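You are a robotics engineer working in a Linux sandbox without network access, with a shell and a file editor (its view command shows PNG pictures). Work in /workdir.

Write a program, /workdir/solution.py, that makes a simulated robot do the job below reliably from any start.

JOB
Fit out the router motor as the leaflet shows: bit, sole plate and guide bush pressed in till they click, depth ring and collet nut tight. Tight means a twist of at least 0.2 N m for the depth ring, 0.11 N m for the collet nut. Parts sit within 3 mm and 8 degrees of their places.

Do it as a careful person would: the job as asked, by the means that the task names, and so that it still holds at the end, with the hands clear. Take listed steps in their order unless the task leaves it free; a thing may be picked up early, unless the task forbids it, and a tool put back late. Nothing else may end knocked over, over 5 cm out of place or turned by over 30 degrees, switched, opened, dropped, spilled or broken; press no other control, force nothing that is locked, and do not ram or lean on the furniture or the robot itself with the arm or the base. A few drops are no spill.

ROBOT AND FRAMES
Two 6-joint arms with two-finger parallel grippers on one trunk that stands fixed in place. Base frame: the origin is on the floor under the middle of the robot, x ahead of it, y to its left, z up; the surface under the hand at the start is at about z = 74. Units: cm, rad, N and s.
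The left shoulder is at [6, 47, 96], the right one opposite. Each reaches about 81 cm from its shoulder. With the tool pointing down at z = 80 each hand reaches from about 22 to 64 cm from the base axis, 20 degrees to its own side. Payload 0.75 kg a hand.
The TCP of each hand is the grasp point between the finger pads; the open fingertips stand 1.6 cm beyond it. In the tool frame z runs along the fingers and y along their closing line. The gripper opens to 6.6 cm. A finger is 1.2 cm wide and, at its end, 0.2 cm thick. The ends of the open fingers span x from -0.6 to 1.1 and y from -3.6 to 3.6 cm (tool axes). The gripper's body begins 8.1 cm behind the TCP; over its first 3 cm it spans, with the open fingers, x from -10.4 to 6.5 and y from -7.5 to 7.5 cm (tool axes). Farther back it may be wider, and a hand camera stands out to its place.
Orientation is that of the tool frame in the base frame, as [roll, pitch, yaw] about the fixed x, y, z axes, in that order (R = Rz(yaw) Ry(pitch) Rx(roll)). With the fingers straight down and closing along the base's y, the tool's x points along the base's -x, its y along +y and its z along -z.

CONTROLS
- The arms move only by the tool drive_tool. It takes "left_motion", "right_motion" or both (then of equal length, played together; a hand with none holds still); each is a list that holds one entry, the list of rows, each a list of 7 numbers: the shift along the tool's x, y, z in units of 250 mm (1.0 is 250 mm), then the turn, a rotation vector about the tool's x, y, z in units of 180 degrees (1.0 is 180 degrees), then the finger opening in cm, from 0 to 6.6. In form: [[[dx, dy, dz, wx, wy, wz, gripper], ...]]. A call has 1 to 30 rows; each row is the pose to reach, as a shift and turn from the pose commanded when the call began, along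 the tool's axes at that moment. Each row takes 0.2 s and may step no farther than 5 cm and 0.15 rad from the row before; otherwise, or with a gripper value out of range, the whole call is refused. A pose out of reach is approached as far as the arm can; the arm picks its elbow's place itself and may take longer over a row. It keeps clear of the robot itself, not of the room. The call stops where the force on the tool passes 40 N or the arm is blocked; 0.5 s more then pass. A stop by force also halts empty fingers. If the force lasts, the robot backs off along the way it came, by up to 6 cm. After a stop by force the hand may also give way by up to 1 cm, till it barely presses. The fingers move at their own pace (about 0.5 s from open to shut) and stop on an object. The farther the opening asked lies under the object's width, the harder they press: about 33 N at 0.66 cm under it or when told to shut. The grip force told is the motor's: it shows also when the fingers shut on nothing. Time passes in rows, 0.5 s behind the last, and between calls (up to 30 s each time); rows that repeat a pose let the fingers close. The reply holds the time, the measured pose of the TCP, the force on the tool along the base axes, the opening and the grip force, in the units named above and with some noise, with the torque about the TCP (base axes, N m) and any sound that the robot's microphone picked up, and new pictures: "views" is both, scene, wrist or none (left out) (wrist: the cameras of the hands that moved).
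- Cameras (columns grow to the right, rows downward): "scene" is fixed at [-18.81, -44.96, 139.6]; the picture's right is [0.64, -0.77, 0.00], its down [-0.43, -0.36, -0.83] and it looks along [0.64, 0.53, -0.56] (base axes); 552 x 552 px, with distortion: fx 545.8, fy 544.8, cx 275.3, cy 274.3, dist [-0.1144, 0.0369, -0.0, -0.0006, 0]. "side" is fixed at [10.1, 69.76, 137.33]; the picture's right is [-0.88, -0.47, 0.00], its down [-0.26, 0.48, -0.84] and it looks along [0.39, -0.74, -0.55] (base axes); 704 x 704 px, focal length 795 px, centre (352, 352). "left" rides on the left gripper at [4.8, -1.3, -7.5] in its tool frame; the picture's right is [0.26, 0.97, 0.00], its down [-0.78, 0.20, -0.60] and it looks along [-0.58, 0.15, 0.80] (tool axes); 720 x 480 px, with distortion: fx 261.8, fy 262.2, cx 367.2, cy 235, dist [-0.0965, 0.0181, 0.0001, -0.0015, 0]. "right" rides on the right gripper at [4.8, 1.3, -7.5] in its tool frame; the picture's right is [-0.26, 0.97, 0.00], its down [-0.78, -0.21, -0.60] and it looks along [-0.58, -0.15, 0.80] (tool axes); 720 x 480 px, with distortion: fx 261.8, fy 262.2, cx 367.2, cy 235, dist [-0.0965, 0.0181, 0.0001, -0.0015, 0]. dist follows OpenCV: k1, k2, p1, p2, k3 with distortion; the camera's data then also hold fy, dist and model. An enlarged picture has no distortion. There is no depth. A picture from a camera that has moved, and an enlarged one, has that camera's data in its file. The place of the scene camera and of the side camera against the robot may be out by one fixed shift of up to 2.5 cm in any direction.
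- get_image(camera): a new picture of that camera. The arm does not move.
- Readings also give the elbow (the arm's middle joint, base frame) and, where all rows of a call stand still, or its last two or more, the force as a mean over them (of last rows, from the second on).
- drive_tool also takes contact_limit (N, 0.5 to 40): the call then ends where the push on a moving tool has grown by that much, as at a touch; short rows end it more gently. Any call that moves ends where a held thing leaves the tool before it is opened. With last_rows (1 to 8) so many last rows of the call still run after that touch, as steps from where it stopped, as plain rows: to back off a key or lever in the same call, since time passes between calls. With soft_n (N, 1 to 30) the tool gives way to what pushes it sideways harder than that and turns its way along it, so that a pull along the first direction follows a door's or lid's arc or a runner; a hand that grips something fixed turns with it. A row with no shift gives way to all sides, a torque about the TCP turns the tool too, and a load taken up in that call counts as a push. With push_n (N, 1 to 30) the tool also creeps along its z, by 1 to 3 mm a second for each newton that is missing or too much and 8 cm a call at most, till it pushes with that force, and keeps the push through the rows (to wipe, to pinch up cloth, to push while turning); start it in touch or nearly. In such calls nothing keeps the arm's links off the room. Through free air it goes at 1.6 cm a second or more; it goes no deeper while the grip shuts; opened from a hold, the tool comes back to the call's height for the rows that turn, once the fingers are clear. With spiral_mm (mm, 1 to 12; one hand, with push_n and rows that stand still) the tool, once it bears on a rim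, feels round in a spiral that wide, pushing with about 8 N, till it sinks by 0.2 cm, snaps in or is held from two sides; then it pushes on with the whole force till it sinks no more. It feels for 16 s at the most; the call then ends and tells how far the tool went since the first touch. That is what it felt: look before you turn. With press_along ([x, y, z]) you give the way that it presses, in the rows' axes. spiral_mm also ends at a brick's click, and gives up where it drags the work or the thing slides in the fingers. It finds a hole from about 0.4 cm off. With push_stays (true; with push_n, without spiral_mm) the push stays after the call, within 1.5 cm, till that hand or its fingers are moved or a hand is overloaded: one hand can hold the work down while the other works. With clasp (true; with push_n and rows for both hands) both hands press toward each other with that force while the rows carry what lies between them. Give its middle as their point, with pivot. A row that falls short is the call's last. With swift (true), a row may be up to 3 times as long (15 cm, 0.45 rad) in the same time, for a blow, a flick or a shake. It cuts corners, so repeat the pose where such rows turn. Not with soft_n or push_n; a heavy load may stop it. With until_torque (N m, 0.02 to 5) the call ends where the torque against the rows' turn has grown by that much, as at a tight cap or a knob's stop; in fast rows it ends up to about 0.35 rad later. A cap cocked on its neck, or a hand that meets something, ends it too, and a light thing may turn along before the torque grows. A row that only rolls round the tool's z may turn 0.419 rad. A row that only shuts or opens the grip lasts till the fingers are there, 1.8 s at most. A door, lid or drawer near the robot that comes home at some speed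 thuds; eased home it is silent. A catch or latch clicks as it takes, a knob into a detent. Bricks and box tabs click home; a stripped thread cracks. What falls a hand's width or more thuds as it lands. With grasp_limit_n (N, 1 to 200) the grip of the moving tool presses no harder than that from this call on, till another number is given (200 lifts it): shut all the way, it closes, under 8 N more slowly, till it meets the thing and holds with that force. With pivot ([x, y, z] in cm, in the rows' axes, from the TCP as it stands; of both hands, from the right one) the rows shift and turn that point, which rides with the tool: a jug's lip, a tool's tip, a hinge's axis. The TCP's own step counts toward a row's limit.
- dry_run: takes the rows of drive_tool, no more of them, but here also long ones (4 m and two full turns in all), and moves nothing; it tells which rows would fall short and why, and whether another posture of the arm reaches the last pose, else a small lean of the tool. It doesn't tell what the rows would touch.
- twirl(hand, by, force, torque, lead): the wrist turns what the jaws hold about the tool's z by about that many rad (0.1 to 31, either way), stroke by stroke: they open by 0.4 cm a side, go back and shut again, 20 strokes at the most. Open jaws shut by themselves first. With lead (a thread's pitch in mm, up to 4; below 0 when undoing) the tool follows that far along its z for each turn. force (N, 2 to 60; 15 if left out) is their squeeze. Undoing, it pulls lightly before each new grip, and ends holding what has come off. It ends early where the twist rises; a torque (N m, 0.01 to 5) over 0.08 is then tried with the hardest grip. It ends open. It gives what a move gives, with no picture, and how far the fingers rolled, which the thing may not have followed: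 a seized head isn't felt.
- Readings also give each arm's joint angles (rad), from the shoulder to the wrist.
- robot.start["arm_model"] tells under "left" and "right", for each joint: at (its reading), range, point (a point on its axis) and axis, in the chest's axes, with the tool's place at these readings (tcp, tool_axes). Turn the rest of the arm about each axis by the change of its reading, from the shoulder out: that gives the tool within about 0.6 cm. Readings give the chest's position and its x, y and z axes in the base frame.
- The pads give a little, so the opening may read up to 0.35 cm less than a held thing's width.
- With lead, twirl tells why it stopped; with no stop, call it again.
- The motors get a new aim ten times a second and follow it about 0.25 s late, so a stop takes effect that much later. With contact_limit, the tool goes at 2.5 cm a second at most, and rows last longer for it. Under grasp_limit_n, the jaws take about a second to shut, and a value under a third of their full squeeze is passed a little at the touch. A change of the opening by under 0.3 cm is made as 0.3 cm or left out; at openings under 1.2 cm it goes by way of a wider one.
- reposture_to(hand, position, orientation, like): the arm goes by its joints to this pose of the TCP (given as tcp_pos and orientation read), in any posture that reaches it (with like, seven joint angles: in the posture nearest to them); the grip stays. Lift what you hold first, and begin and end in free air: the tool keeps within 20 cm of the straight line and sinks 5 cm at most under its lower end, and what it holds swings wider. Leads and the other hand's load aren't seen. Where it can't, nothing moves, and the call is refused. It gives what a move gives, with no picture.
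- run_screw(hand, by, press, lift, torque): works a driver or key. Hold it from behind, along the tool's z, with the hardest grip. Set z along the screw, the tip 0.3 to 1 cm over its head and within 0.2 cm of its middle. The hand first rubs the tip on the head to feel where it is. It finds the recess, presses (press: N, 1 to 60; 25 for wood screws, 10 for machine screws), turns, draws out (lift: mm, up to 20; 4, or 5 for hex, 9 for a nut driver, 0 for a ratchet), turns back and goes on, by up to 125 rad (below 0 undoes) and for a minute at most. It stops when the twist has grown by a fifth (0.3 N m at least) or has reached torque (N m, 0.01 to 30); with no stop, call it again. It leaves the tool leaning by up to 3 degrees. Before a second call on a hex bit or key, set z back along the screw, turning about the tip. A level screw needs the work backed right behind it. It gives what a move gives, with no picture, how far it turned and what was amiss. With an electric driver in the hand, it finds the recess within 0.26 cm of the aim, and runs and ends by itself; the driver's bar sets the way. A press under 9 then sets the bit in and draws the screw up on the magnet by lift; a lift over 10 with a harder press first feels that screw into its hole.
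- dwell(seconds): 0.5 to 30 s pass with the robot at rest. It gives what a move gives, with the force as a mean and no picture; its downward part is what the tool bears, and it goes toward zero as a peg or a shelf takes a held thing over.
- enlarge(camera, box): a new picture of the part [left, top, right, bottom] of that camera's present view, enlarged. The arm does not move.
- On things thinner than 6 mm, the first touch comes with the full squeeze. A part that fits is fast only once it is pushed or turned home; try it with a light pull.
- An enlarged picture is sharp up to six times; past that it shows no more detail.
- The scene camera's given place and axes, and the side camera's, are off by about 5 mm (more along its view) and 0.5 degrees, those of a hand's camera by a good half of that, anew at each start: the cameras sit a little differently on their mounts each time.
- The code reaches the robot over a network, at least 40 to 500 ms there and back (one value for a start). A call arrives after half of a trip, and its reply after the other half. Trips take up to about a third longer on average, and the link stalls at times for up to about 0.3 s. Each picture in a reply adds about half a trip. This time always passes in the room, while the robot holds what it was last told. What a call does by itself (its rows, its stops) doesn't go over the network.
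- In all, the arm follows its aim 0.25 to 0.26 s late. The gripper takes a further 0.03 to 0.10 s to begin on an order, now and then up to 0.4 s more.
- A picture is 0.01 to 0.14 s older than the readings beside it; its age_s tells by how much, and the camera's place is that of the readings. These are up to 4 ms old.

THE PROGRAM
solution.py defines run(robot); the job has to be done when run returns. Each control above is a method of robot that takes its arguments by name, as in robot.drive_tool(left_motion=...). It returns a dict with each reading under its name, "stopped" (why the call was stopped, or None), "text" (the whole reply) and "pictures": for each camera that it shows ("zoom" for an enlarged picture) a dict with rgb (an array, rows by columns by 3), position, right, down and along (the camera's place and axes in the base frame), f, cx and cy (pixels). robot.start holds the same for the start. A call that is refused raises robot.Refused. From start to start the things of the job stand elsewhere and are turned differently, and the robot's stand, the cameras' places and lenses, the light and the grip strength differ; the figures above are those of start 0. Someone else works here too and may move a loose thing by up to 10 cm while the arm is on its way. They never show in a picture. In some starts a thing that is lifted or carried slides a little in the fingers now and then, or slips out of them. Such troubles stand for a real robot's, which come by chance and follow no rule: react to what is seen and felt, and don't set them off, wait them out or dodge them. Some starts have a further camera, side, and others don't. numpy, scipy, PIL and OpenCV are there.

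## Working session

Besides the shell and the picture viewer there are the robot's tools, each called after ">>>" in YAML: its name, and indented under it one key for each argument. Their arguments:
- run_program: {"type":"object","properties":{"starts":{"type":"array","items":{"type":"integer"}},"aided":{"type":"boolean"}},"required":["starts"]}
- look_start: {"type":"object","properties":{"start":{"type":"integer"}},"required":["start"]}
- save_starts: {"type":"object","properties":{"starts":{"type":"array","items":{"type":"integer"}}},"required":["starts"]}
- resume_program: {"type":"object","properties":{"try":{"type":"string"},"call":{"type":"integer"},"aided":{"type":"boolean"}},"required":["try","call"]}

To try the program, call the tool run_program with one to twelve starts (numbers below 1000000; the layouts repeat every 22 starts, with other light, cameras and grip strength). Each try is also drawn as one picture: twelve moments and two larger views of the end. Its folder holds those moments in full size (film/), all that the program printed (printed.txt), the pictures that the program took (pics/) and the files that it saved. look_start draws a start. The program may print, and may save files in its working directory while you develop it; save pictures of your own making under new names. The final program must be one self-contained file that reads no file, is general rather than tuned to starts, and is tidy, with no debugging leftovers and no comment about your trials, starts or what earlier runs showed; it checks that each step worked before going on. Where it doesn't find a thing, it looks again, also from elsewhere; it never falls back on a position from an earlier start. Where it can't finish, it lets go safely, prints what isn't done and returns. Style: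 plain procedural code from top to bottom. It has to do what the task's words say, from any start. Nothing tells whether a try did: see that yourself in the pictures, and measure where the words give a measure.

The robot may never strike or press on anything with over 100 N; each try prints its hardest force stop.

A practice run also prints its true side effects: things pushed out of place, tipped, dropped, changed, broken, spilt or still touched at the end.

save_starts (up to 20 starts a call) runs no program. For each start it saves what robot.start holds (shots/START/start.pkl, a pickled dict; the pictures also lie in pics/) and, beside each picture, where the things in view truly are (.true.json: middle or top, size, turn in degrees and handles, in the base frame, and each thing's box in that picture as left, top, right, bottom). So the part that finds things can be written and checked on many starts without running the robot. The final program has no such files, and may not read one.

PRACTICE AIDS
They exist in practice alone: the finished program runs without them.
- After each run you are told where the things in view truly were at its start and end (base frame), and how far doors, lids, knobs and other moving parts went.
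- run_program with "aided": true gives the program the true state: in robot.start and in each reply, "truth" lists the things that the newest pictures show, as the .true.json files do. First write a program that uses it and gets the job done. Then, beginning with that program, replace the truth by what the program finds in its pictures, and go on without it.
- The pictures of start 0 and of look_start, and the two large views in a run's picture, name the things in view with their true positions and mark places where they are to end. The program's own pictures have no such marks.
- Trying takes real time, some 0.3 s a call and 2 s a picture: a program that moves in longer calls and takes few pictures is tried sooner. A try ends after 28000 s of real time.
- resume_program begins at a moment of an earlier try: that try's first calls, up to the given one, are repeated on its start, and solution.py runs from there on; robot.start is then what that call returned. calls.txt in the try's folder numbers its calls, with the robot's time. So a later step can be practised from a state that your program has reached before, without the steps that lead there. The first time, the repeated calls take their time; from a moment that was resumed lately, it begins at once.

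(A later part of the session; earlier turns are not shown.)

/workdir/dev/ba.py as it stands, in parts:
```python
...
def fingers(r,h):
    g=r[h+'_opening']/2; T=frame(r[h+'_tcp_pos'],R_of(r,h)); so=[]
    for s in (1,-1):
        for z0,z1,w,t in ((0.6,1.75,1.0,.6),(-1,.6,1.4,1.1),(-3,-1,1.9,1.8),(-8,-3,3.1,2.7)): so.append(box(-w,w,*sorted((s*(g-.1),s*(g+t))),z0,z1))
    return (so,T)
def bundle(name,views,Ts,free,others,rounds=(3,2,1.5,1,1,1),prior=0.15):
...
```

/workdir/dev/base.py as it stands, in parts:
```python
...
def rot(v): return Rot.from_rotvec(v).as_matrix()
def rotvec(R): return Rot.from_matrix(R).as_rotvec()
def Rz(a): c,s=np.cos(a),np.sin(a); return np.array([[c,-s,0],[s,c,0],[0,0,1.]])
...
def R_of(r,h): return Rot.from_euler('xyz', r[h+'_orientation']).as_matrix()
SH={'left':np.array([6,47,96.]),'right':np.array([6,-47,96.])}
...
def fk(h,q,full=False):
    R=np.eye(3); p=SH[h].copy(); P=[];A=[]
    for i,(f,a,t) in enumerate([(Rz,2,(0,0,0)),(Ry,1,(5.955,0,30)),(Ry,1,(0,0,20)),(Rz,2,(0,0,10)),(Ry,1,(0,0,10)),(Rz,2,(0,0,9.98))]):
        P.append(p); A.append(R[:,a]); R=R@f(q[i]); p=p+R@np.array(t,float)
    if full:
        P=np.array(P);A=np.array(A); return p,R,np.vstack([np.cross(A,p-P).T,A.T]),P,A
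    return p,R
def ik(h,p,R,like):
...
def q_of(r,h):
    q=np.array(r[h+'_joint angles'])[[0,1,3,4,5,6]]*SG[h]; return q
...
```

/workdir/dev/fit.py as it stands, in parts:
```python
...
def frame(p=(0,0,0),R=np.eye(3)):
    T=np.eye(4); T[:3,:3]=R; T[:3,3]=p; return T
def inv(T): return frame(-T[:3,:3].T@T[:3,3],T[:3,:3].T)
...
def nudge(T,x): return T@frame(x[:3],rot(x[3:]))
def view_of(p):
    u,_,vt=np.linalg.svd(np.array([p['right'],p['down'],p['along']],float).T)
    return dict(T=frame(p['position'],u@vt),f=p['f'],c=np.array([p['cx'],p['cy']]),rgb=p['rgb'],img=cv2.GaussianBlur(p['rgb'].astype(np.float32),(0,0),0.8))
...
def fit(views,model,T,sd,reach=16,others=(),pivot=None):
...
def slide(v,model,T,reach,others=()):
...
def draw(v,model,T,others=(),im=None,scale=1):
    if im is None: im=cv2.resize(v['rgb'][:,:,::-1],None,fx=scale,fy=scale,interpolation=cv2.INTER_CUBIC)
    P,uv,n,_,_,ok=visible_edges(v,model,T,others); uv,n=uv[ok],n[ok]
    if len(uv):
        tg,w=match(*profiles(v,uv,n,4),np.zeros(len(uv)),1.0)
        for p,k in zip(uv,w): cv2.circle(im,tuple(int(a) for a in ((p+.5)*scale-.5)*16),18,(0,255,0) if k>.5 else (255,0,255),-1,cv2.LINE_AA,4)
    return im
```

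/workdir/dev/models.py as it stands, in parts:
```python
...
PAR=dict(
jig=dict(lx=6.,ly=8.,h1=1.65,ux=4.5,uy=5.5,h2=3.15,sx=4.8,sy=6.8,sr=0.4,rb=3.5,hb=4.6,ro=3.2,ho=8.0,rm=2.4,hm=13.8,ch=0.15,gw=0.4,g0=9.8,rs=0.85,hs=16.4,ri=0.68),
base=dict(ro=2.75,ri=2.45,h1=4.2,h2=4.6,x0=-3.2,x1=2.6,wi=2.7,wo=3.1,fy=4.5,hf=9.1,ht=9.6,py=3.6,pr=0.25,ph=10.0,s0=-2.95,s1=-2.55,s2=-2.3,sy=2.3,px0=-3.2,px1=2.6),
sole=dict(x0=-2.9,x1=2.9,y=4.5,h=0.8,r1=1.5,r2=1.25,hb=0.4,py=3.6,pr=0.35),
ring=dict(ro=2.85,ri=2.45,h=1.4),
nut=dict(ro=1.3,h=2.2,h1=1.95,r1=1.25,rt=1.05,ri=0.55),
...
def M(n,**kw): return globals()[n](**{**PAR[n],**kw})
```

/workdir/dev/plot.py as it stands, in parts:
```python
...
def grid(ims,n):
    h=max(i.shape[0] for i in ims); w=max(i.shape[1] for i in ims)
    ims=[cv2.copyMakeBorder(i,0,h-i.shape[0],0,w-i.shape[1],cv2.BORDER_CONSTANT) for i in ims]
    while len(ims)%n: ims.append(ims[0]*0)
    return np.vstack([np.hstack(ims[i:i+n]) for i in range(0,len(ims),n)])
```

View /workdir/tmp/a.png

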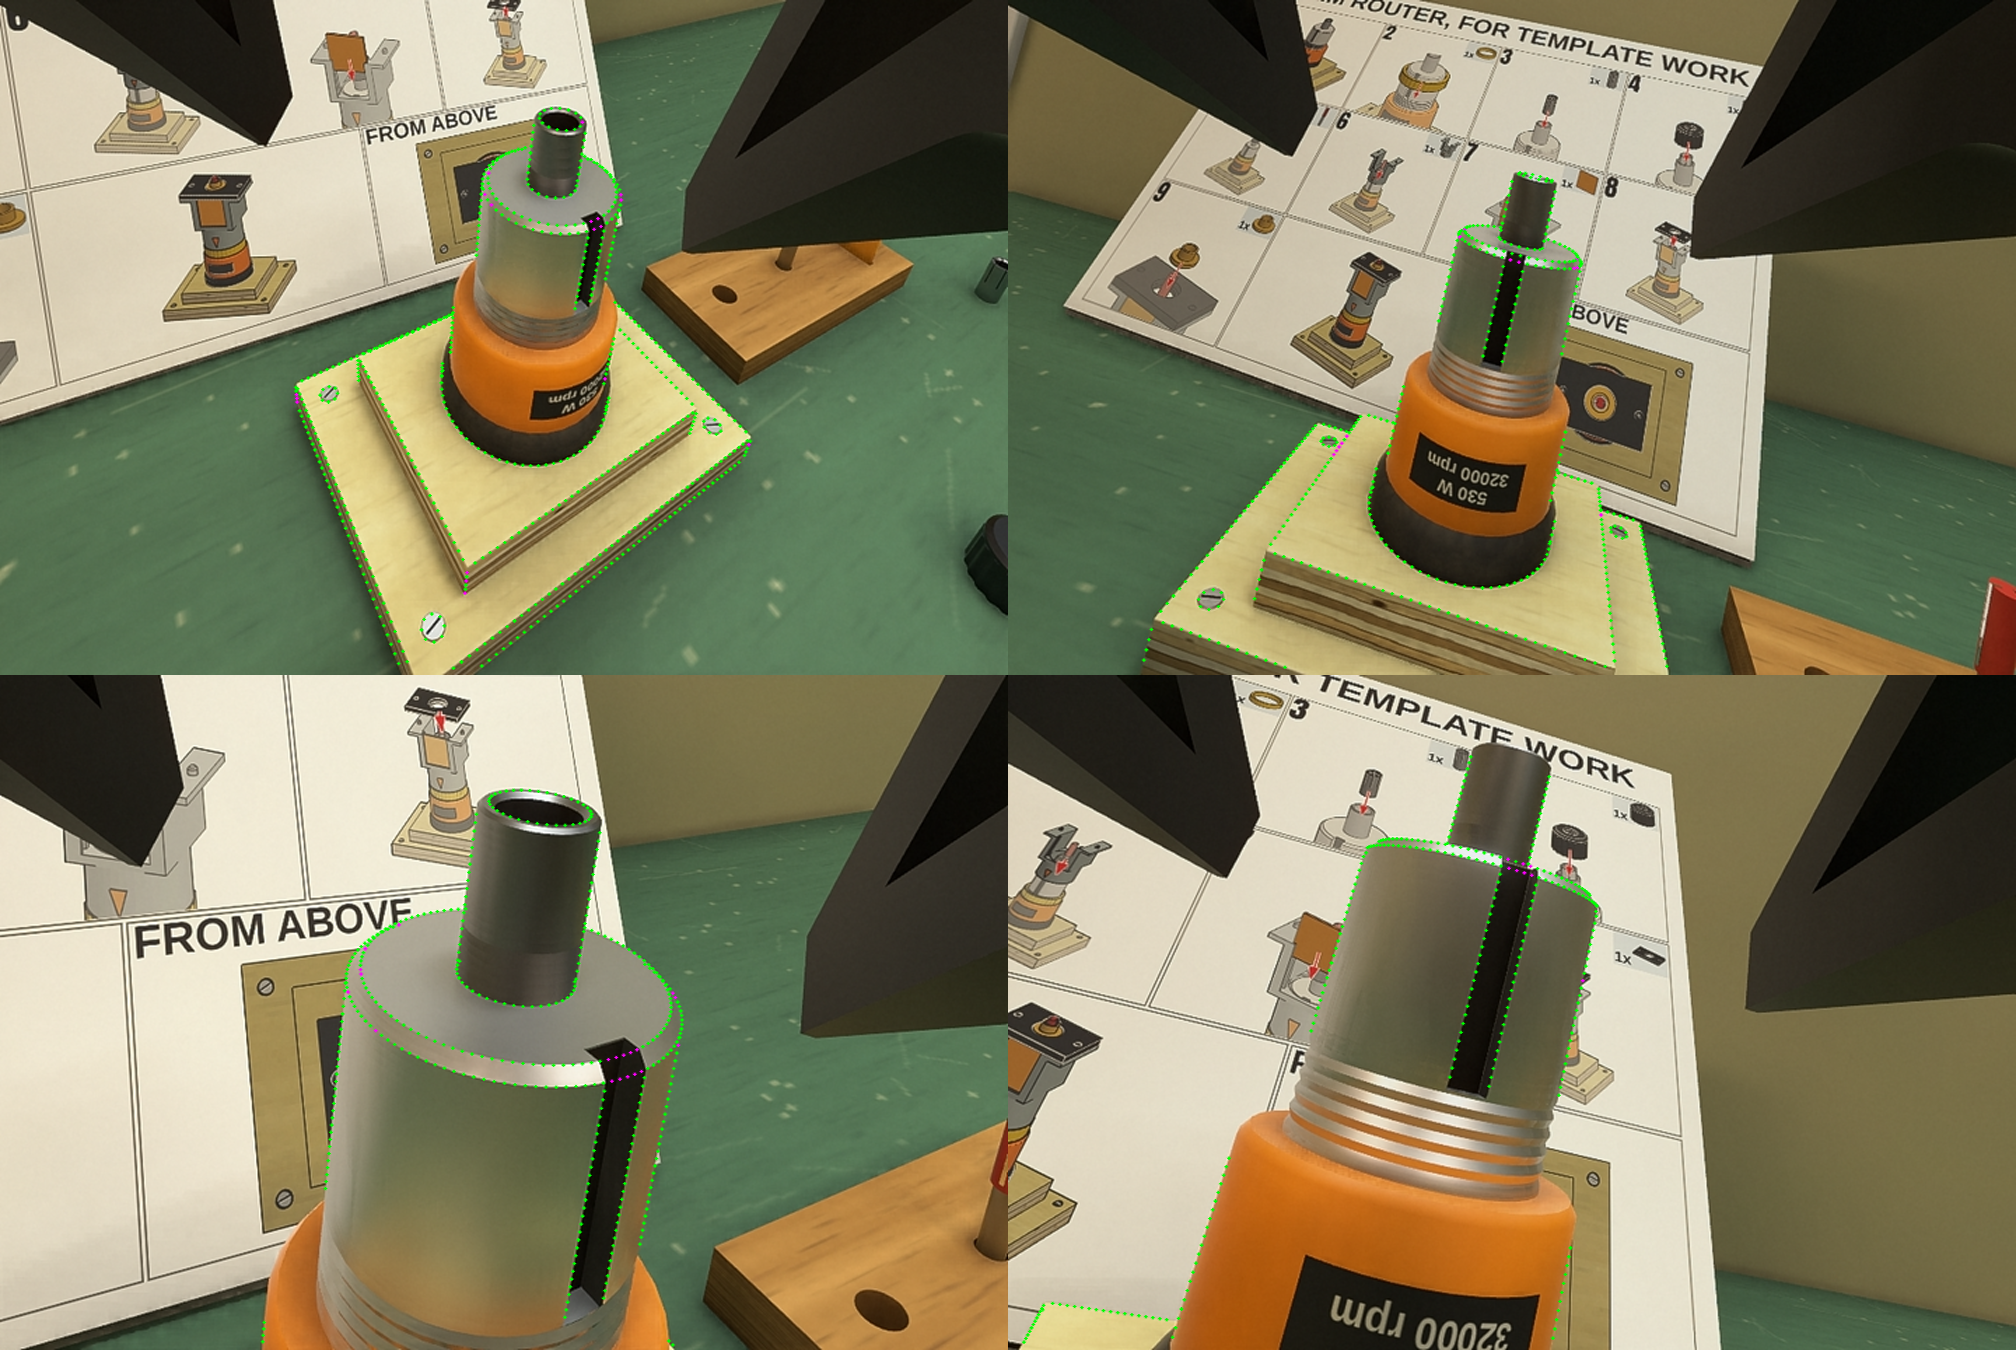

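```bash
cd /workdir; sed -i 's/^jig=dict(.*/jig=dict(lx=6.,ly=8.,h1=1.8,ux=4.6,uy=5.6,h2=3.6,sx=4.8,sy=6.9,sr=0.37,rb=3.5,hb=4.9,ro=3.2,ho=8.3,rm=2.45,hm=14.04,ch=0.19,gw=0.35,g0=10.2,rs=0.87,hs=16.65,ri=0.72),/' dev/models.py
cat > tmp/t.py <<'EOF'
import sys,time; sys.path.insert(0,'dev')
from ba import *
from base import *
S=pickle.load(open('runs/008_start0/shots.pkl','rb'))
V=[];Ts=[];O=[];ix=[]
m=M('jig'); t0=time.time()
for i,s in enumerate(S):
    if s['tag'] in('jig','motor'):
        v=view_of(s['pic']); o=[fingers(s['r'],s['h'])]
        T,sc=slide(v,m,frame([47.4,.5,74]),80,o); T,q,C=fit([v],m,T,[2,2,2,.1,.1,.1],24,o)
        V.append(v);Ts.append(T);O.append(o);ix.append(i)
par,Ts=bundle('jig',V,Ts,[k for k in PAR['jig'] if k!='ly'],O,(1.5,1.5,1,1,1))
data=[]
for i,v,T in zip(ix,V,Ts):
    s=S[i]; h=s['h']; r=s['r']; Tt=frame(r[h+'_tcp_pos'],R_of(r,h))
    q=ik(h,Tt[:3,3],Tt[:3,:3],q_of(r,h)); mount=inv(Tt)@v['T']
    data.append((h,q,inv(T)@v['T'],mount,i))
    if i in(0,1,8,25,33): print(mount[:3,3],q-q_of(r,h))
pickle.dump(data,open('tmp/cal0.pkl','wb'))
J=frame([47.4,.5,74])
for h,q,C,mount,i in data:
    Tt=J@C@inv(mount); qq=ik(h,Tt[:3,3],Tt[:3,:3],q)
    p,R,Jc,P,A=fk(h,q,True); com=p-12*R[:,2]-1.5*R[:,0]
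    print(i,h[0],q.round(2),np.degrees(qq-q).round(2),'g',np.array([np.cross(com-P[j],[0,0,-1])@A[j] for j in range(3,6)]).round(1))
EOF
python3 tmp/t.py
```

```text
jig rms 0.41 support 0.81 lx=6.003(2) h1=1.723(3) ux=4.605(2) uy=5.593(2) h2=3.523(4) sx=4.797(4) sy=6.905(4) sr=0.374(3) rb=3.496(2) hb=4.900(150) ro=3.189(2) ho=8.300(150) rm=2.444(2) hm=13.964(6) ch=0.187(1) gw=0.348(2) g0=10.200(150) rs=0.868(2) hs=16.576(7) ri=0.728(4)
[ 4.847 -1.262 -7.448] [-0.001  0.     0.002  0.    -0.003 -0.002]
[ 4.851 -1.279 -7.459] [-0.001  0.    -0.     0.025  0.    -0.026]
[ 4.837 -1.299 -7.442] [-0.     0.    -0.     0.     0.001  0.   ]
[ 4.917  1.3   -7.421] [-0.    -0.     0.     0.001 -0.001 -0.001]
[ 4.864  1.348 -7.515] [-0.     0.001 -0.    -0.002 -0.     0.001]
0 l [-0.87  0.29  1.55  0.06  0.82 -0.11] [-0.32 -1.2   2.06  3.25 -0.75 -0.69] g [-0.4  4.9  0. ]
1 l [-0.89  0.2   2.06  1.38  0.09 -1.45] [-0.07 -1.06  1.59  2.89 -1.16 -0.21] g [-0.6  0.8  0. ]
2 l [-0.91  0.37  2.35 -0.17 -0.79  0.07] [ 0.54 -1.96  1.28  6.64  1.98 -3.32] g [-0.4  8.  -0. ]
3 l [-1.09  0.31  1.54  0.52  0.9  -0.99] [-0.4  -1.59  2.58  3.66 -1.29 -1.49] g [-3.8  3.1  0. ]
4 l [-1.35  0.58  1.49  1.08  1.13 -1.88] [-0.81 -1.93  3.43  4.38 -1.22 -3.06] g [-6.3 -2.3  0. ]
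5 l [-1.48  1.02  0.94  1.18  1.59 -1.98] [-0.99 -3.06  5.97  3.66 -1.47 -4.52] g [-7.3 -3.3  0. ]
6 l [-0.6   0.22  1.76 -0.63  0.69  1.02] [-0.2  -0.92  1.38  3.53  0.29 -0.6 ] g [ 3.4  3.1 -0. ]
7 l [-0.28  0.48  1.74 -1.27  1.06  2.06] [-1.1  -0.65  0.38  5.   -0.26 -2.91] g [ 5.9 -3.6 -0. ]
8 l [-0.29  0.59  2.04  1.31 -1.11 -0.53] [ 0.38 -0.49  0.89  5.54 -0.77 -1.97] g [ 3.6  7.  -0. ]
9 l [-0.91 -0.15  2.11  0.21  0.44 -0.28] [ 0.03 -1.33  1.39  1.52 -0.15  1.17] g [-0.8  6.3  0. ]
10 l [-0.97  0.32  1.3   0.2   1.15 -0.49] [-0.43 -1.5   2.5   3.54 -1.   -1.28] g [-2.  4.  0.]
11 l [-0.55 -0.    2.4   1.08 -0.48 -0.77] [ 0.6  -1.03  1.18  6.48 -1.16 -3.17] g [2.5 5.5 0. ]
12 l [-0.86  0.45  1.56  0.12  0.45 -0.16] [-0.36 -1.01  1.84  2.62 -0.57 -0.23] g [-0.4  6.1  0. ]
13 l [-1.13  0.62  1.82 -1.17 -0.8   0.69] [-0.46 -1.31  2.41  5.25  0.24 -3.33] g [-3.6  6.2  0. ]
25 r [ 0.88  0.28  1.52 -0.06  0.84  0.13] [ 0.56  1.44 -2.94  1.66  1.42  4.33] g [0.5 5.2 0. ]
26 r [ 0.91  0.22  2.03 -1.26  0.11  1.34] [ 0.8   0.71 -1.93 10.85  1.14 -4.96] g [ 0.7  1.6 -0. ]
27 r [ 0.93  0.38  2.32  0.2  -0.78 -0.09] [ 0.89  0.2  -1.34  4.03  0.84  1.71] g [ 0.5  8.  -0. ]
28 r [ 1.1   0.33  1.5  -0.51  0.92  0.99] [ 0.38  1.6  -3.24  2.52  1.53  2.93] g [ 3.8  3.1 -0. ]
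29 r [ 1.36  0.61  1.44 -1.07  1.15  1.86] [ 0.21  1.79 -3.85  3.07  1.22  1.36] g [ 6.4 -2.2 -0. ]
30 r [ 1.48  1.07  0.84 -1.18  1.62  1.93] [-0.01  4.16 -8.75  1.99  1.88 -1.14] g [ 7.4 -3.  -0. ]
31 r [ 0.62  0.24  1.74  0.61  0.68 -0.99] [ 0.73  0.71 -1.82  0.5   0.12  5.64] g [-3.2  3.3  0. ]
32 r [ 0.3   0.49  1.72  1.27  1.04 -2.04] [ 0.66 -0.09 -0.7   1.91 -1.1   4.35] g [-5.9 -3.5  0. ]
33 r [ 0.31  0.59  2.03 -1.28 -1.09  0.53] [ 1.59 -1.48 -0.32  2.56  2.7   5.13] g [-3.6  7.   0. ]
34 r [ 0.94 -0.13  2.09 -0.27  0.44  0.35] [ 1.07  1.22 -2.17  0.59  1.16  5.44] g [ 1.   6.1 -0. ]
35 r [ 0.98  0.35  1.25 -0.21  1.17  0.51] [ 0.41  1.94 -3.77  2.07  1.65  3.69] g [ 2.1  4.  -0. ]
36 r [ 0.58  0.01  2.38 -1.07 -0.46  0.77] [ 1.46  0.1  -0.9   3.26  1.35  3.23] g [-2.4  5.5 -0. ]
37 r [ 0.88  0.48  1.51 -0.13  0.47  0.19] [ 0.42  1.17 -2.73  1.61  1.6   4.12] g [ 0.5  6.1 -0. ]
38 r [ 1.14  0.64  1.78  1.2  -0.8  -0.72] [ 0.52  0.75 -2.08  4.21 -0.39  0.76] g [ 3.8  6.  -0. ]
```

```bash
cd /workdir; cat > tmp/t.py <<'EOF'
import sys,time; sys.path.insert(0,'dev')
from ba import *
from base import *
data=pickle.load(open('tmp/cal0.pkl','rb'))
def grav(h,q):
    p,R,Jc,P,A=fk(h,q,True)
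    ms=[(0.8,P[1]*.3+P[2]*.7,1),(0.32,P[2]*.5+P[3]*.5,2),(0.41,P[3]*.5+P[4]*.5,3),(0.115,P[4]*.5+P[5]*.5,4),(0.6,p-11.5*R[:,2]-1.0*R[:,0],5)]
    return np.array([sum(m*np.cross(c-P[j],[0,0,-.0981])@A[j] for m,c,k in ms if k>=j) for j in range(6)])
G=[grav(h,q) for h,q,*_ in data]
def run(use):
    def res(x,show=False):
        J=frame([x[0],x[1],74],Rz(x[2])); out=[]
        for (h,q,C,mount,i),g in zip(data,G):
            y=x[3:33] if h=='left' else x[33:63]
            dq=y[:6]+y[12:18]*g+y[18:24]*np.tanh(g/np.array([1,.1,.1,.02,.02,.005]))
            T=frame(y[24:27],rot(y[27:30]))@frame(-SH[h]); T=frame(SH[h])@T
            Cp=T@frame(*fk(h,q+dq))@nudge(mount,y[6:12]); E=inv(J@C@frame([0,0,15]))@Cp@frame([0,0,15])
            e=np.r_[E[:3,3]/0.03,rotvec(E[:3,:3])/0.002]; out.append(e)
            if show: print(i,(E[:3,3]*10).round(1),np.degrees(rotvec(E[:3,:3])).round(2),g.round(2))
        sd=np.r_[[.05]*6,[.3]*3,[.005]*3,np.array([.01,.01,.01,.05,.05,.05])*(1 if 'k' in use else 1e-4),[.02*(1 if 'b' in use else 1e-4)]*6,[.3*(1 if 's' in use else 1e-4)]*3,[.01*(1 if 's' in use else 1e-4)]*3]
        return np.r_[np.concatenate(out),x[3:33]/sd,x[33:63]/sd]
    x=np.zeros(63); x[:2]=47.4,.5
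    s=least_squares(res,x,loss='soft_l1',x_scale='jac',max_nfev=15); x=s.x; r=res(x)[:6*len(data)].reshape(-1,6)
    print(use,'jig',x[:2],np.degrees(x[2]),'rms mm',r[:,:3].std(0)*.3,'deg',np.degrees(r[:,3:].std(0)*.002))
    for y in (x[3:33],x[33:]): print('  off',np.degrees(y[:6]).round(2),'mount',y[6:9].round(2),np.degrees(y[9:12]).round(2),'k',np.degrees(y[12:18]).round(2),'b',np.degrees(y[18:24]).round(2),y[24:27].round(2),np.degrees(y[27:]).round(2))
    return res,x
for u in ('','k','b'): run(u)
res,x=run('kb'); res(x,True)
EOF
python3 tmp/t.py
```

```text
 jig [47.556 -0.114] 0.18479458750646663 rms mm [1.22  0.779 1.551] deg [0.327 0.207 0.198]
  off [-0.78 -0.13  0.48  3.82 -0.07 -0.77] mount [-0.1   0.1   0.02] [ 0.17  0.33 -0.94] k [ 0. -0.  0.  0. -0. -0.] b [-0. -0.  0.  0. -0. -0.] [-0.  0. -0.] [-0.  0. -0.]
  off [-0.09  0.17 -0.43  2.11 -0.36  3.33] mount [0.06 0.22 0.07] [ 0.34 -0.1  -0.32] k [ 0.  0. -0. -0.  0.  0.] b [ 0.  0. -0. -0.  0.  0.] [ 0.  0. -0.] [-0.  0. -0.]
k jig [47.603  0.184] 0.37429762309207376 rms mm [1.167 0.892 1.829] deg [0.332 0.227 0.267]
  off [-0.45 -0.09  0.35  3.84  0.02 -0.93] mount [-0.13  0.13 -0.14] [ 0.09  0.05 -0.81] k [ 0.   -0.02  0.09  0.98 -0.16 -0.  ] b [-0.  0.  0. -0. -0.  0.] [-0. -0. -0.] [ 0.  0. -0.]
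  off [ 0.04  0.17 -0.38  2.07 -0.53  3.31] mount [0.09 0.17 0.17] [ 0.51 -0.14 -0.29] k [-0.    0.03 -0.12 -0.86  0.59  0.17] b [-0.  0. -0.  0.  0.  0.] [0. 0. 0.] [-0.  0. -0.]
b jig [47.588 -0.016] 0.4968361657903105 rms mm [0.915 0.699 1.572] deg [0.32  0.164 0.14 ]
  off [-0.79 -0.16  0.32  3.83 -0.11 -1.02] mount [-0.04  0.04  0.03] [ 0.22  0.55 -0.72] k [-0.  0.  0.  0. -0. -0.] b [-0.   -0.16  0.31  0.04 -0.04 -0.84] [-0.  0. -0.] [ 0. -0. -0.]
  off [-0.14  0.26 -0.38  2.11 -0.41  3.12] mount [0.07 0.37 0.02] [ 0.39  0.13 -0.11] k [ 0. -0. -0. -0.  0.  0.] b [ 0.    0.26 -0.37 -0.08  0.16  0.85] [0. 0. 0.] [ 0. -0. -0.]
kb jig [47.559  0.178] 0.4653234618826202 rms mm [0.98  0.899 1.806] deg [0.309 0.21  0.209]
  off [-0.5  -0.14  0.27  3.76 -0.04 -0.89] mount [-0.17  0.05 -0.09] [ 0.16  0.24 -0.83] k [ 0.   -0.02  0.08  1.11  0.11  0.01] b [ 0.   -0.14  0.27 -0.13 -0.1  -0.24] [-0. -0. -0.] [ 0. -0. -0.]
  off [ 0.02  0.18 -0.26  2.05 -0.44  3.22] mount [0.11 0.25 0.09] [ 0.48 -0.11 -0.23] k [-0.    0.02 -0.1  -1.11  0.14  0.02] b [-0.    0.18 -0.26  0.12  0.1   1.29] [0. 0. 0.] [-0.  0. -0.]
0 [ 0.1  0.7 -0.2] [ 0.2  -0.02 -0.11] [ 0.    6.42  3.6  -0.03  0.3   0.  ]
1 [ 0.2  0.2 -0.3] [-0.05 -0.02  0.01] [ 0.    5.43  3.1  -0.04  0.05  0.  ]
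2 [-0.  -1.5 -1.8] [-0.99 -0.09  0.21] [ 0.    5.17  1.93 -0.03  0.54 -0.  ]
3 [-0.8  0.1  0.3] [ 0.25  0.09 -0.  ] [ 0.    6.46  3.55 -0.24  0.19  0.  ]
4 [-0.9 -0.5  1.8] [0.08 0.32 0.31] [ 0.    7.3   3.11 -0.42 -0.15  0.  ]
5 [-3.2 -1.4  0.8] [-0.03  0.17  0.52] [ 0.    8.72  3.07 -0.49 -0.22  0.  ]
6 [ 0.1 -0.1 -0.5] [ 0.06 -0.14 -0.32] [ 0.    5.9   3.45  0.21  0.2  -0.  ]
7 [ 0.1  0.1 -7.3] [-0.49 -0.59 -0.2 ] [ 0.    6.63  2.87  0.39 -0.24 -0.  ]
8 [-0.2  0.8  1.5] [-0.14 -0.05  0.07] [ 0.    6.18  1.94  0.24  0.48 -0.  ]
9 [ 0.6 -2.   0. ] [ 0.22  0.02 -0.01] [ 0.    3.85  3.59 -0.05  0.41  0.  ]
10 [-0.5  0.8  0.2] [ 0.24 -0.1  -0.07] [ 0.    6.64  3.67 -0.12  0.24  0.  ]
11 [-0.1 -1.3  0.1] [ 0.11  0.05 -0.19] [0.   3.93 2.78 0.16 0.37 0.  ]
12 [ 0.2  1.1 -0.6] [ 0.02 -0.13 -0.03] [ 0.    7.11  3.5  -0.03  0.39  0.  ]
13 [ 0.  -0.1  1.1] [-0.1   0.01  0.2 ] [ 0.    6.98  2.59 -0.25  0.42  0.  ]
25 [ 0.  -0.8 -0.2] [-0.13 -0.02 -0.08] [0.   6.41 3.66 0.03 0.32 0.  ]
26 [0.7 0.3 0.2] [-0.05 -0.01  0.05] [ 0.    5.54  3.13  0.05  0.1  -0.  ]
27 [ 0.7  0.3 -0.2] [ 0.06 -0.35  0.13] [ 0.    5.28  1.99  0.03  0.54 -0.  ]
28 [-0.8 -0.3  0.3] [-0.03  0.06 -0.01] [ 0.    6.61  3.56  0.24  0.2  -0.  ]
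29 [-0.7 -0.1  0.3] [0.26 0.23 0.35] [ 0.    7.47  3.14  0.42 -0.14 -0.  ]
30 [-3.4  0.9  1. ] [0.29 0.1  0.4 ] [ 0.    8.87  3.13  0.5  -0.2  -0.  ]
31 [ 0.8 -0.2  0.1] [-0.12 -0.29 -0.08] [ 0.    6.    3.46 -0.21  0.21  0.  ]
32 [ 0.  -0.6  0.1] [-0.08 -0.4  -0.33] [ 0.    6.69  2.9  -0.39 -0.23  0.  ]
33 [-0.8 -1.1 -5.2] [-1.    0.49  0.11] [ 0.    6.24  1.97 -0.24  0.48  0.  ]
34 [ 0.4  1.4 -0.3] [-0.16  0.06 -0.07] [ 0.    4.    3.58  0.06  0.4  -0.  ]
35 [-1.  -1.4  0.1] [-0.    0.01 -0.16] [ 0.    6.81  3.67  0.13  0.24 -0.  ]
36 [0.3 1.5 0.9] [-0.01 -0.05 -0.18] [ 0.    4.02  2.8  -0.16  0.37 -0.  ]
37 [ 0.5 -0.4 -0.5] [-0.18 -0.09 -0.02] [ 0.    7.28  3.52  0.03  0.39 -0.  ]
38 [0.  0.5 0. ] [ 0.16 -0.21  0.29] [ 0.    7.11  2.64  0.25  0.41 -0.  ]
```

```bash
cd /workdir; sed -i 's/^jig=dict(.*/jig=dict(lx=6.,ly=8.,h1=1.8,ux=4.6,uy=5.6,h2=3.6,sx=4.8,sy=6.9,sr=0.375,rb=3.5,hb=4.9,ro=3.19,ho=8.3,rm=2.445,hm=14.04,ch=0.19,gw=0.35,g0=10.2,rs=0.868,hs=16.65,ri=0.728),/' dev/models.py
cat > dev/ds0.py <<'EOF'
from ba import *
from base import *
S=pickle.load(open('/workdir/runs/008_start0/shots.pkl','rb'))
OFF={'left':np.radians([-0.5,-0.13,0.45,3.82,-0.07,-0.77]),'right':np.radians([0,0.17,-0.43,2.11,-0.36,3.33])}
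def vo(i):
    s=S[i]; h=s['h']; r=s['r']; v=view_of(s['pic']); Tt=frame(r[h+'_tcp_pos'],R_of(r,h)); q=ik(h,Tt[:3,3],Tt[:3,:3],q_of(r,h))
    C=frame(*fk(h,q+OFF[h]))@inv(Tt); v['T']=C@v['T']; so,T=fingers(r,h)
    return v,[(so,C@T)]
def solve(name,idx,T0,fixed,rounds=(6,5,4,3,3,2,2,1.5,1.5,1,1,1),sd=(1,1,.3,.01,.01,.05),reach=20):
    V,O=zip(*[vo(i) for i in idx]); m=M(name); Ts=[]
    for v,o in zip(V,O):
        T,sc=slide(v,m,T0,80,o); T,q,C=fit([v],m,T,sd,reach,o); Ts.append(T)
    par,Ts=bundle(name,V,Ts,[k for k in PAR[name] if k not in fixed],O,rounds)
    for T in Ts: print('   ',T[:3,3].round(2),np.degrees(rotvec(T[:3,:3])).round(1))
    return [draw(v,M(name,**par),T,o,scale=1.2)[::-1,::-1] for v,T,o in zip(V,Ts,O)]
EOF
cat > tmp/t.py <<'EOF'
import sys,time; sys.path.insert(0,'dev')
from ds0 import *
a=solve('base',range(14,20),frame([31.4,23.5,74],Rz(164*D)),['fy'])
cv2.imwrite('tmp/a.png',grid([i[:,100:760] for i in a],3))
EOF
python3 tmp/t.py
```

```text
base rms 0.56 support 0.72 ro=2.916(4) ri=2.530(3) h1=3.618(8) h2=4.140(7) x0=-2.890(4) x1=2.895(4) wi=2.521(2) wo=2.914(3) hf=8.664(10) ht=9.081(11) py=3.646(6) pr=0.248(5) ph=9.460(12) s0=-2.829(6) s1=-2.380(6) s2=-2.091(6) sy=2.307(3) px0=-2.905(5) px1=2.905(4)
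    [31.15 24.45 73.91] [  0.2   0.  164. ]
    [31.35 24.67 73.97] [  0.3  -2.2 161.9]
    [31.36 24.35 73.84] [ -0.7  -0.3 165.2]
    [31.33 24.04 73.99] [ -1.    0.9 164.4]
    [31.22 24.06 74.  ] [  0.3   1.3 164. ]
    [31.17 24.58 73.94] [  0.8  -1.1 164.3]
```

View /workdir/tmp/a.png

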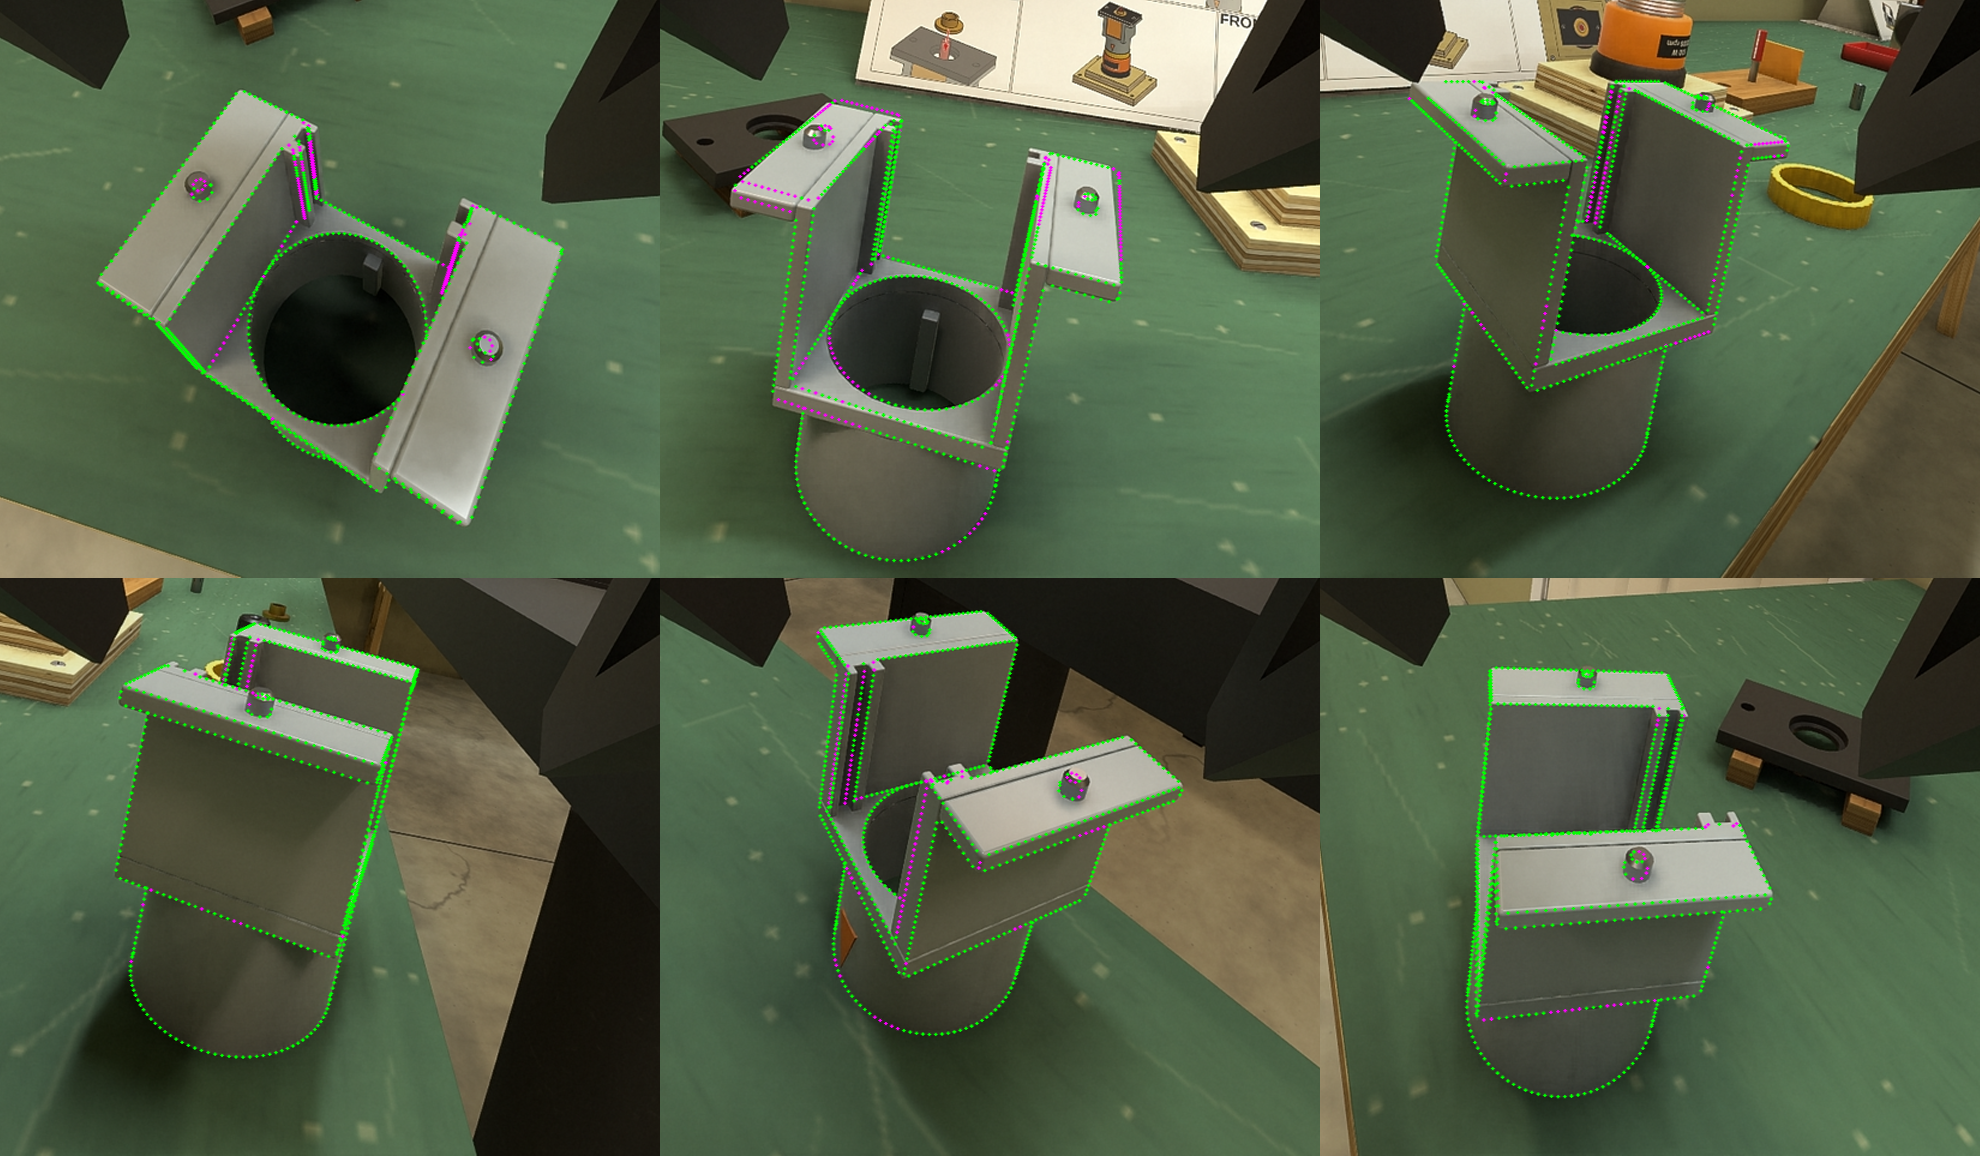

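```bash
cd /workdir; sed -i 's/^base=dict(.*/base=dict(ro=2.9,ri=2.5,h1=3.6,h2=4.1,x0=-2.9,x1=2.9,wi=2.5,wo=2.9,fy=4.5,hf=8.6,ht=9.1,py=3.7,pr=0.3,ph=9.6,s0=-2.7,s1=-2.3,s2=-2.05,sy=2.1,px0=-2.9,px1=2.9),/' dev/models.py
cat > tmp/t.py <<'EOF'
import sys,time; sys.path.insert(0,'dev')
from ds0 import *
a=solve('base',range(14,20),frame([31.3,24.3,74],Rz(164*D)),['fy'],(3,2,2,1.5,1.5,1,1,1))
b=solve('sole',range(20,23),frame([47.6,30.5,75.4],Rz(39*D)),['y'])
c=solve('ring',range(23,25),frame([32.5,-.5,74]),['h'])
d=solve('nut',(39,40),frame([33.2,-14.2,74]),['h'])
e=solve('bush',(41,42),frame([31.4,-26.1,74]),['r'])
f=solve('collet',(43,44),frame([40.4,-30.8,74]),['h'])
g=solve('block',(45,46,47),frame([47.2,-19.7,74],Rz(-3*D)),['y'])
h=solve('bit',(46,47,48),frame([47.2,-19.7,74.4]),['h'])
i=solve('shield',(46,47,48),frame([47,-24.8,74.5],Rz(87*D)),['w'])
cv2.imwrite('tmp/a.png',grid([i[:,150:710] for i in [a[0],b[0],b[2],c[0],d[0],d[1],e[1],f[0],f[1],g[1],h[2],i[2]]],4))
EOF
python3 tmp/t.py
```

```text
base rms 0.37 support 0.82 ro=2.910(3) ri=2.516(3) h1=3.598(7) h2=4.141(7) x0=-2.892(4) x1=2.896(3) wi=2.513(2) wo=2.896(3) hf=8.635(10) ht=9.053(10) py=3.713(4) pr=0.292(3) ph=9.582(11) s0=-2.699(5) s1=-2.250(5) s2=-1.917(5) sy=2.023(2) px0=-2.899(5) px1=2.903(3)
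    [31.15 24.46 73.94] [  0.3  -0.1 164. ]
    [31.42 24.7  73.91] [ -0.5  -1.5 164.5]
    [31.33 24.36 73.87] [ -0.9  -0.4 164.5]
    [31.33 24.08 74.03] [ -0.9   0.8 164.4]
    [31.28 24.09 74.06] [  0.1   1.2 164.1]
    [31.16 24.54 73.98] [  0.9  -1.  164.1]
sole rms 0.32 support 0.82 x0=-2.889(4) x1=2.888(6) h=0.755(4) r1=1.501(3) r2=1.192(3) hb=0.261(7) py=3.702(5) pr=0.376(4)
    [47.26 31.06 75.45] [-0.1  0.9 39. ]
    [47.34 31.07 75.38] [ 0.1 -0.5 39.4]
    [47.27 31.18 75.43] [ 1.1  0.  39.4]
ring rms 0.80 support 0.75 ro=3.322(15) ri=2.828(12)
    [33.46  0.15 72.51] [0.6 0.4 0. ]
    [34.06 -0.58 72.2 ] [ 0.7 -0.4 -0. ]
nut rms 0.44 support 0.74 ro=1.291(8) h1=1.999(2) r1=1.322(4) rt=1.126(3) ri=0.562(2)
    [ 32.95 -13.48  73.88] [0.1 0.5 0.1]
    [ 33.07 -13.35  73.85] [ 0.5 -0.1 -0.1]
bush rms 0.28 support 0.81 h1=0.389(3) rc=0.851(1) ri=0.629(1) h=1.311(4)
    [ 31.45 -25.37  73.68] [ 0.  -0.5  0. ]
    [ 31.62 -25.19  73.8 ] [ 0.4 -0.2 -0.1]
collet rms 0.48 support 0.73 r=0.607(2) ri=0.500(150)
    [ 40.62 -30.13  73.47] [ 0.  -0.5 -0.1]
    [ 40.85 -29.99  73.68] [-0.1  0.4  0. ]
block rms 0.17 support 0.83 x=3.495(5) h=1.769(6) hy=4.993(13) hr=0.643(8)
    [ 47.35 -19.01  73.63] [-0.1 -0.6 -2.4]
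    [ 47.49 -18.91  73.8 ] [ 0.5 -0.3 -2.4]
    [ 47.34 -18.84  73.76] [-0.  -0.2 -2.5]
bit rms 0.39 support 0.65 rs=0.375(4) r=0.465(5) h1=3.583(15)
    [ 46.83 -18.94  74.4 ] [ 0.4 -0.8 -0. ]
    [ 44.19 -18.83  72.56] [-8.9  1.5 -0. ]
    [ 47.22 -18.94  74.3 ] [ 0.6 -2.5 -0. ]
shield rms 0.36 support 0.75 t=0.165(3) h=4.433(47)
    [ 49.98 -24.63  73.62] [-2.8 -2.3 89.2]
    [ 46.75 -26.72  76.11] [-3.4  4.4 88.1]
    [ 49.47 -24.52  74.03] [-2.6 -1.9 89.3]
```

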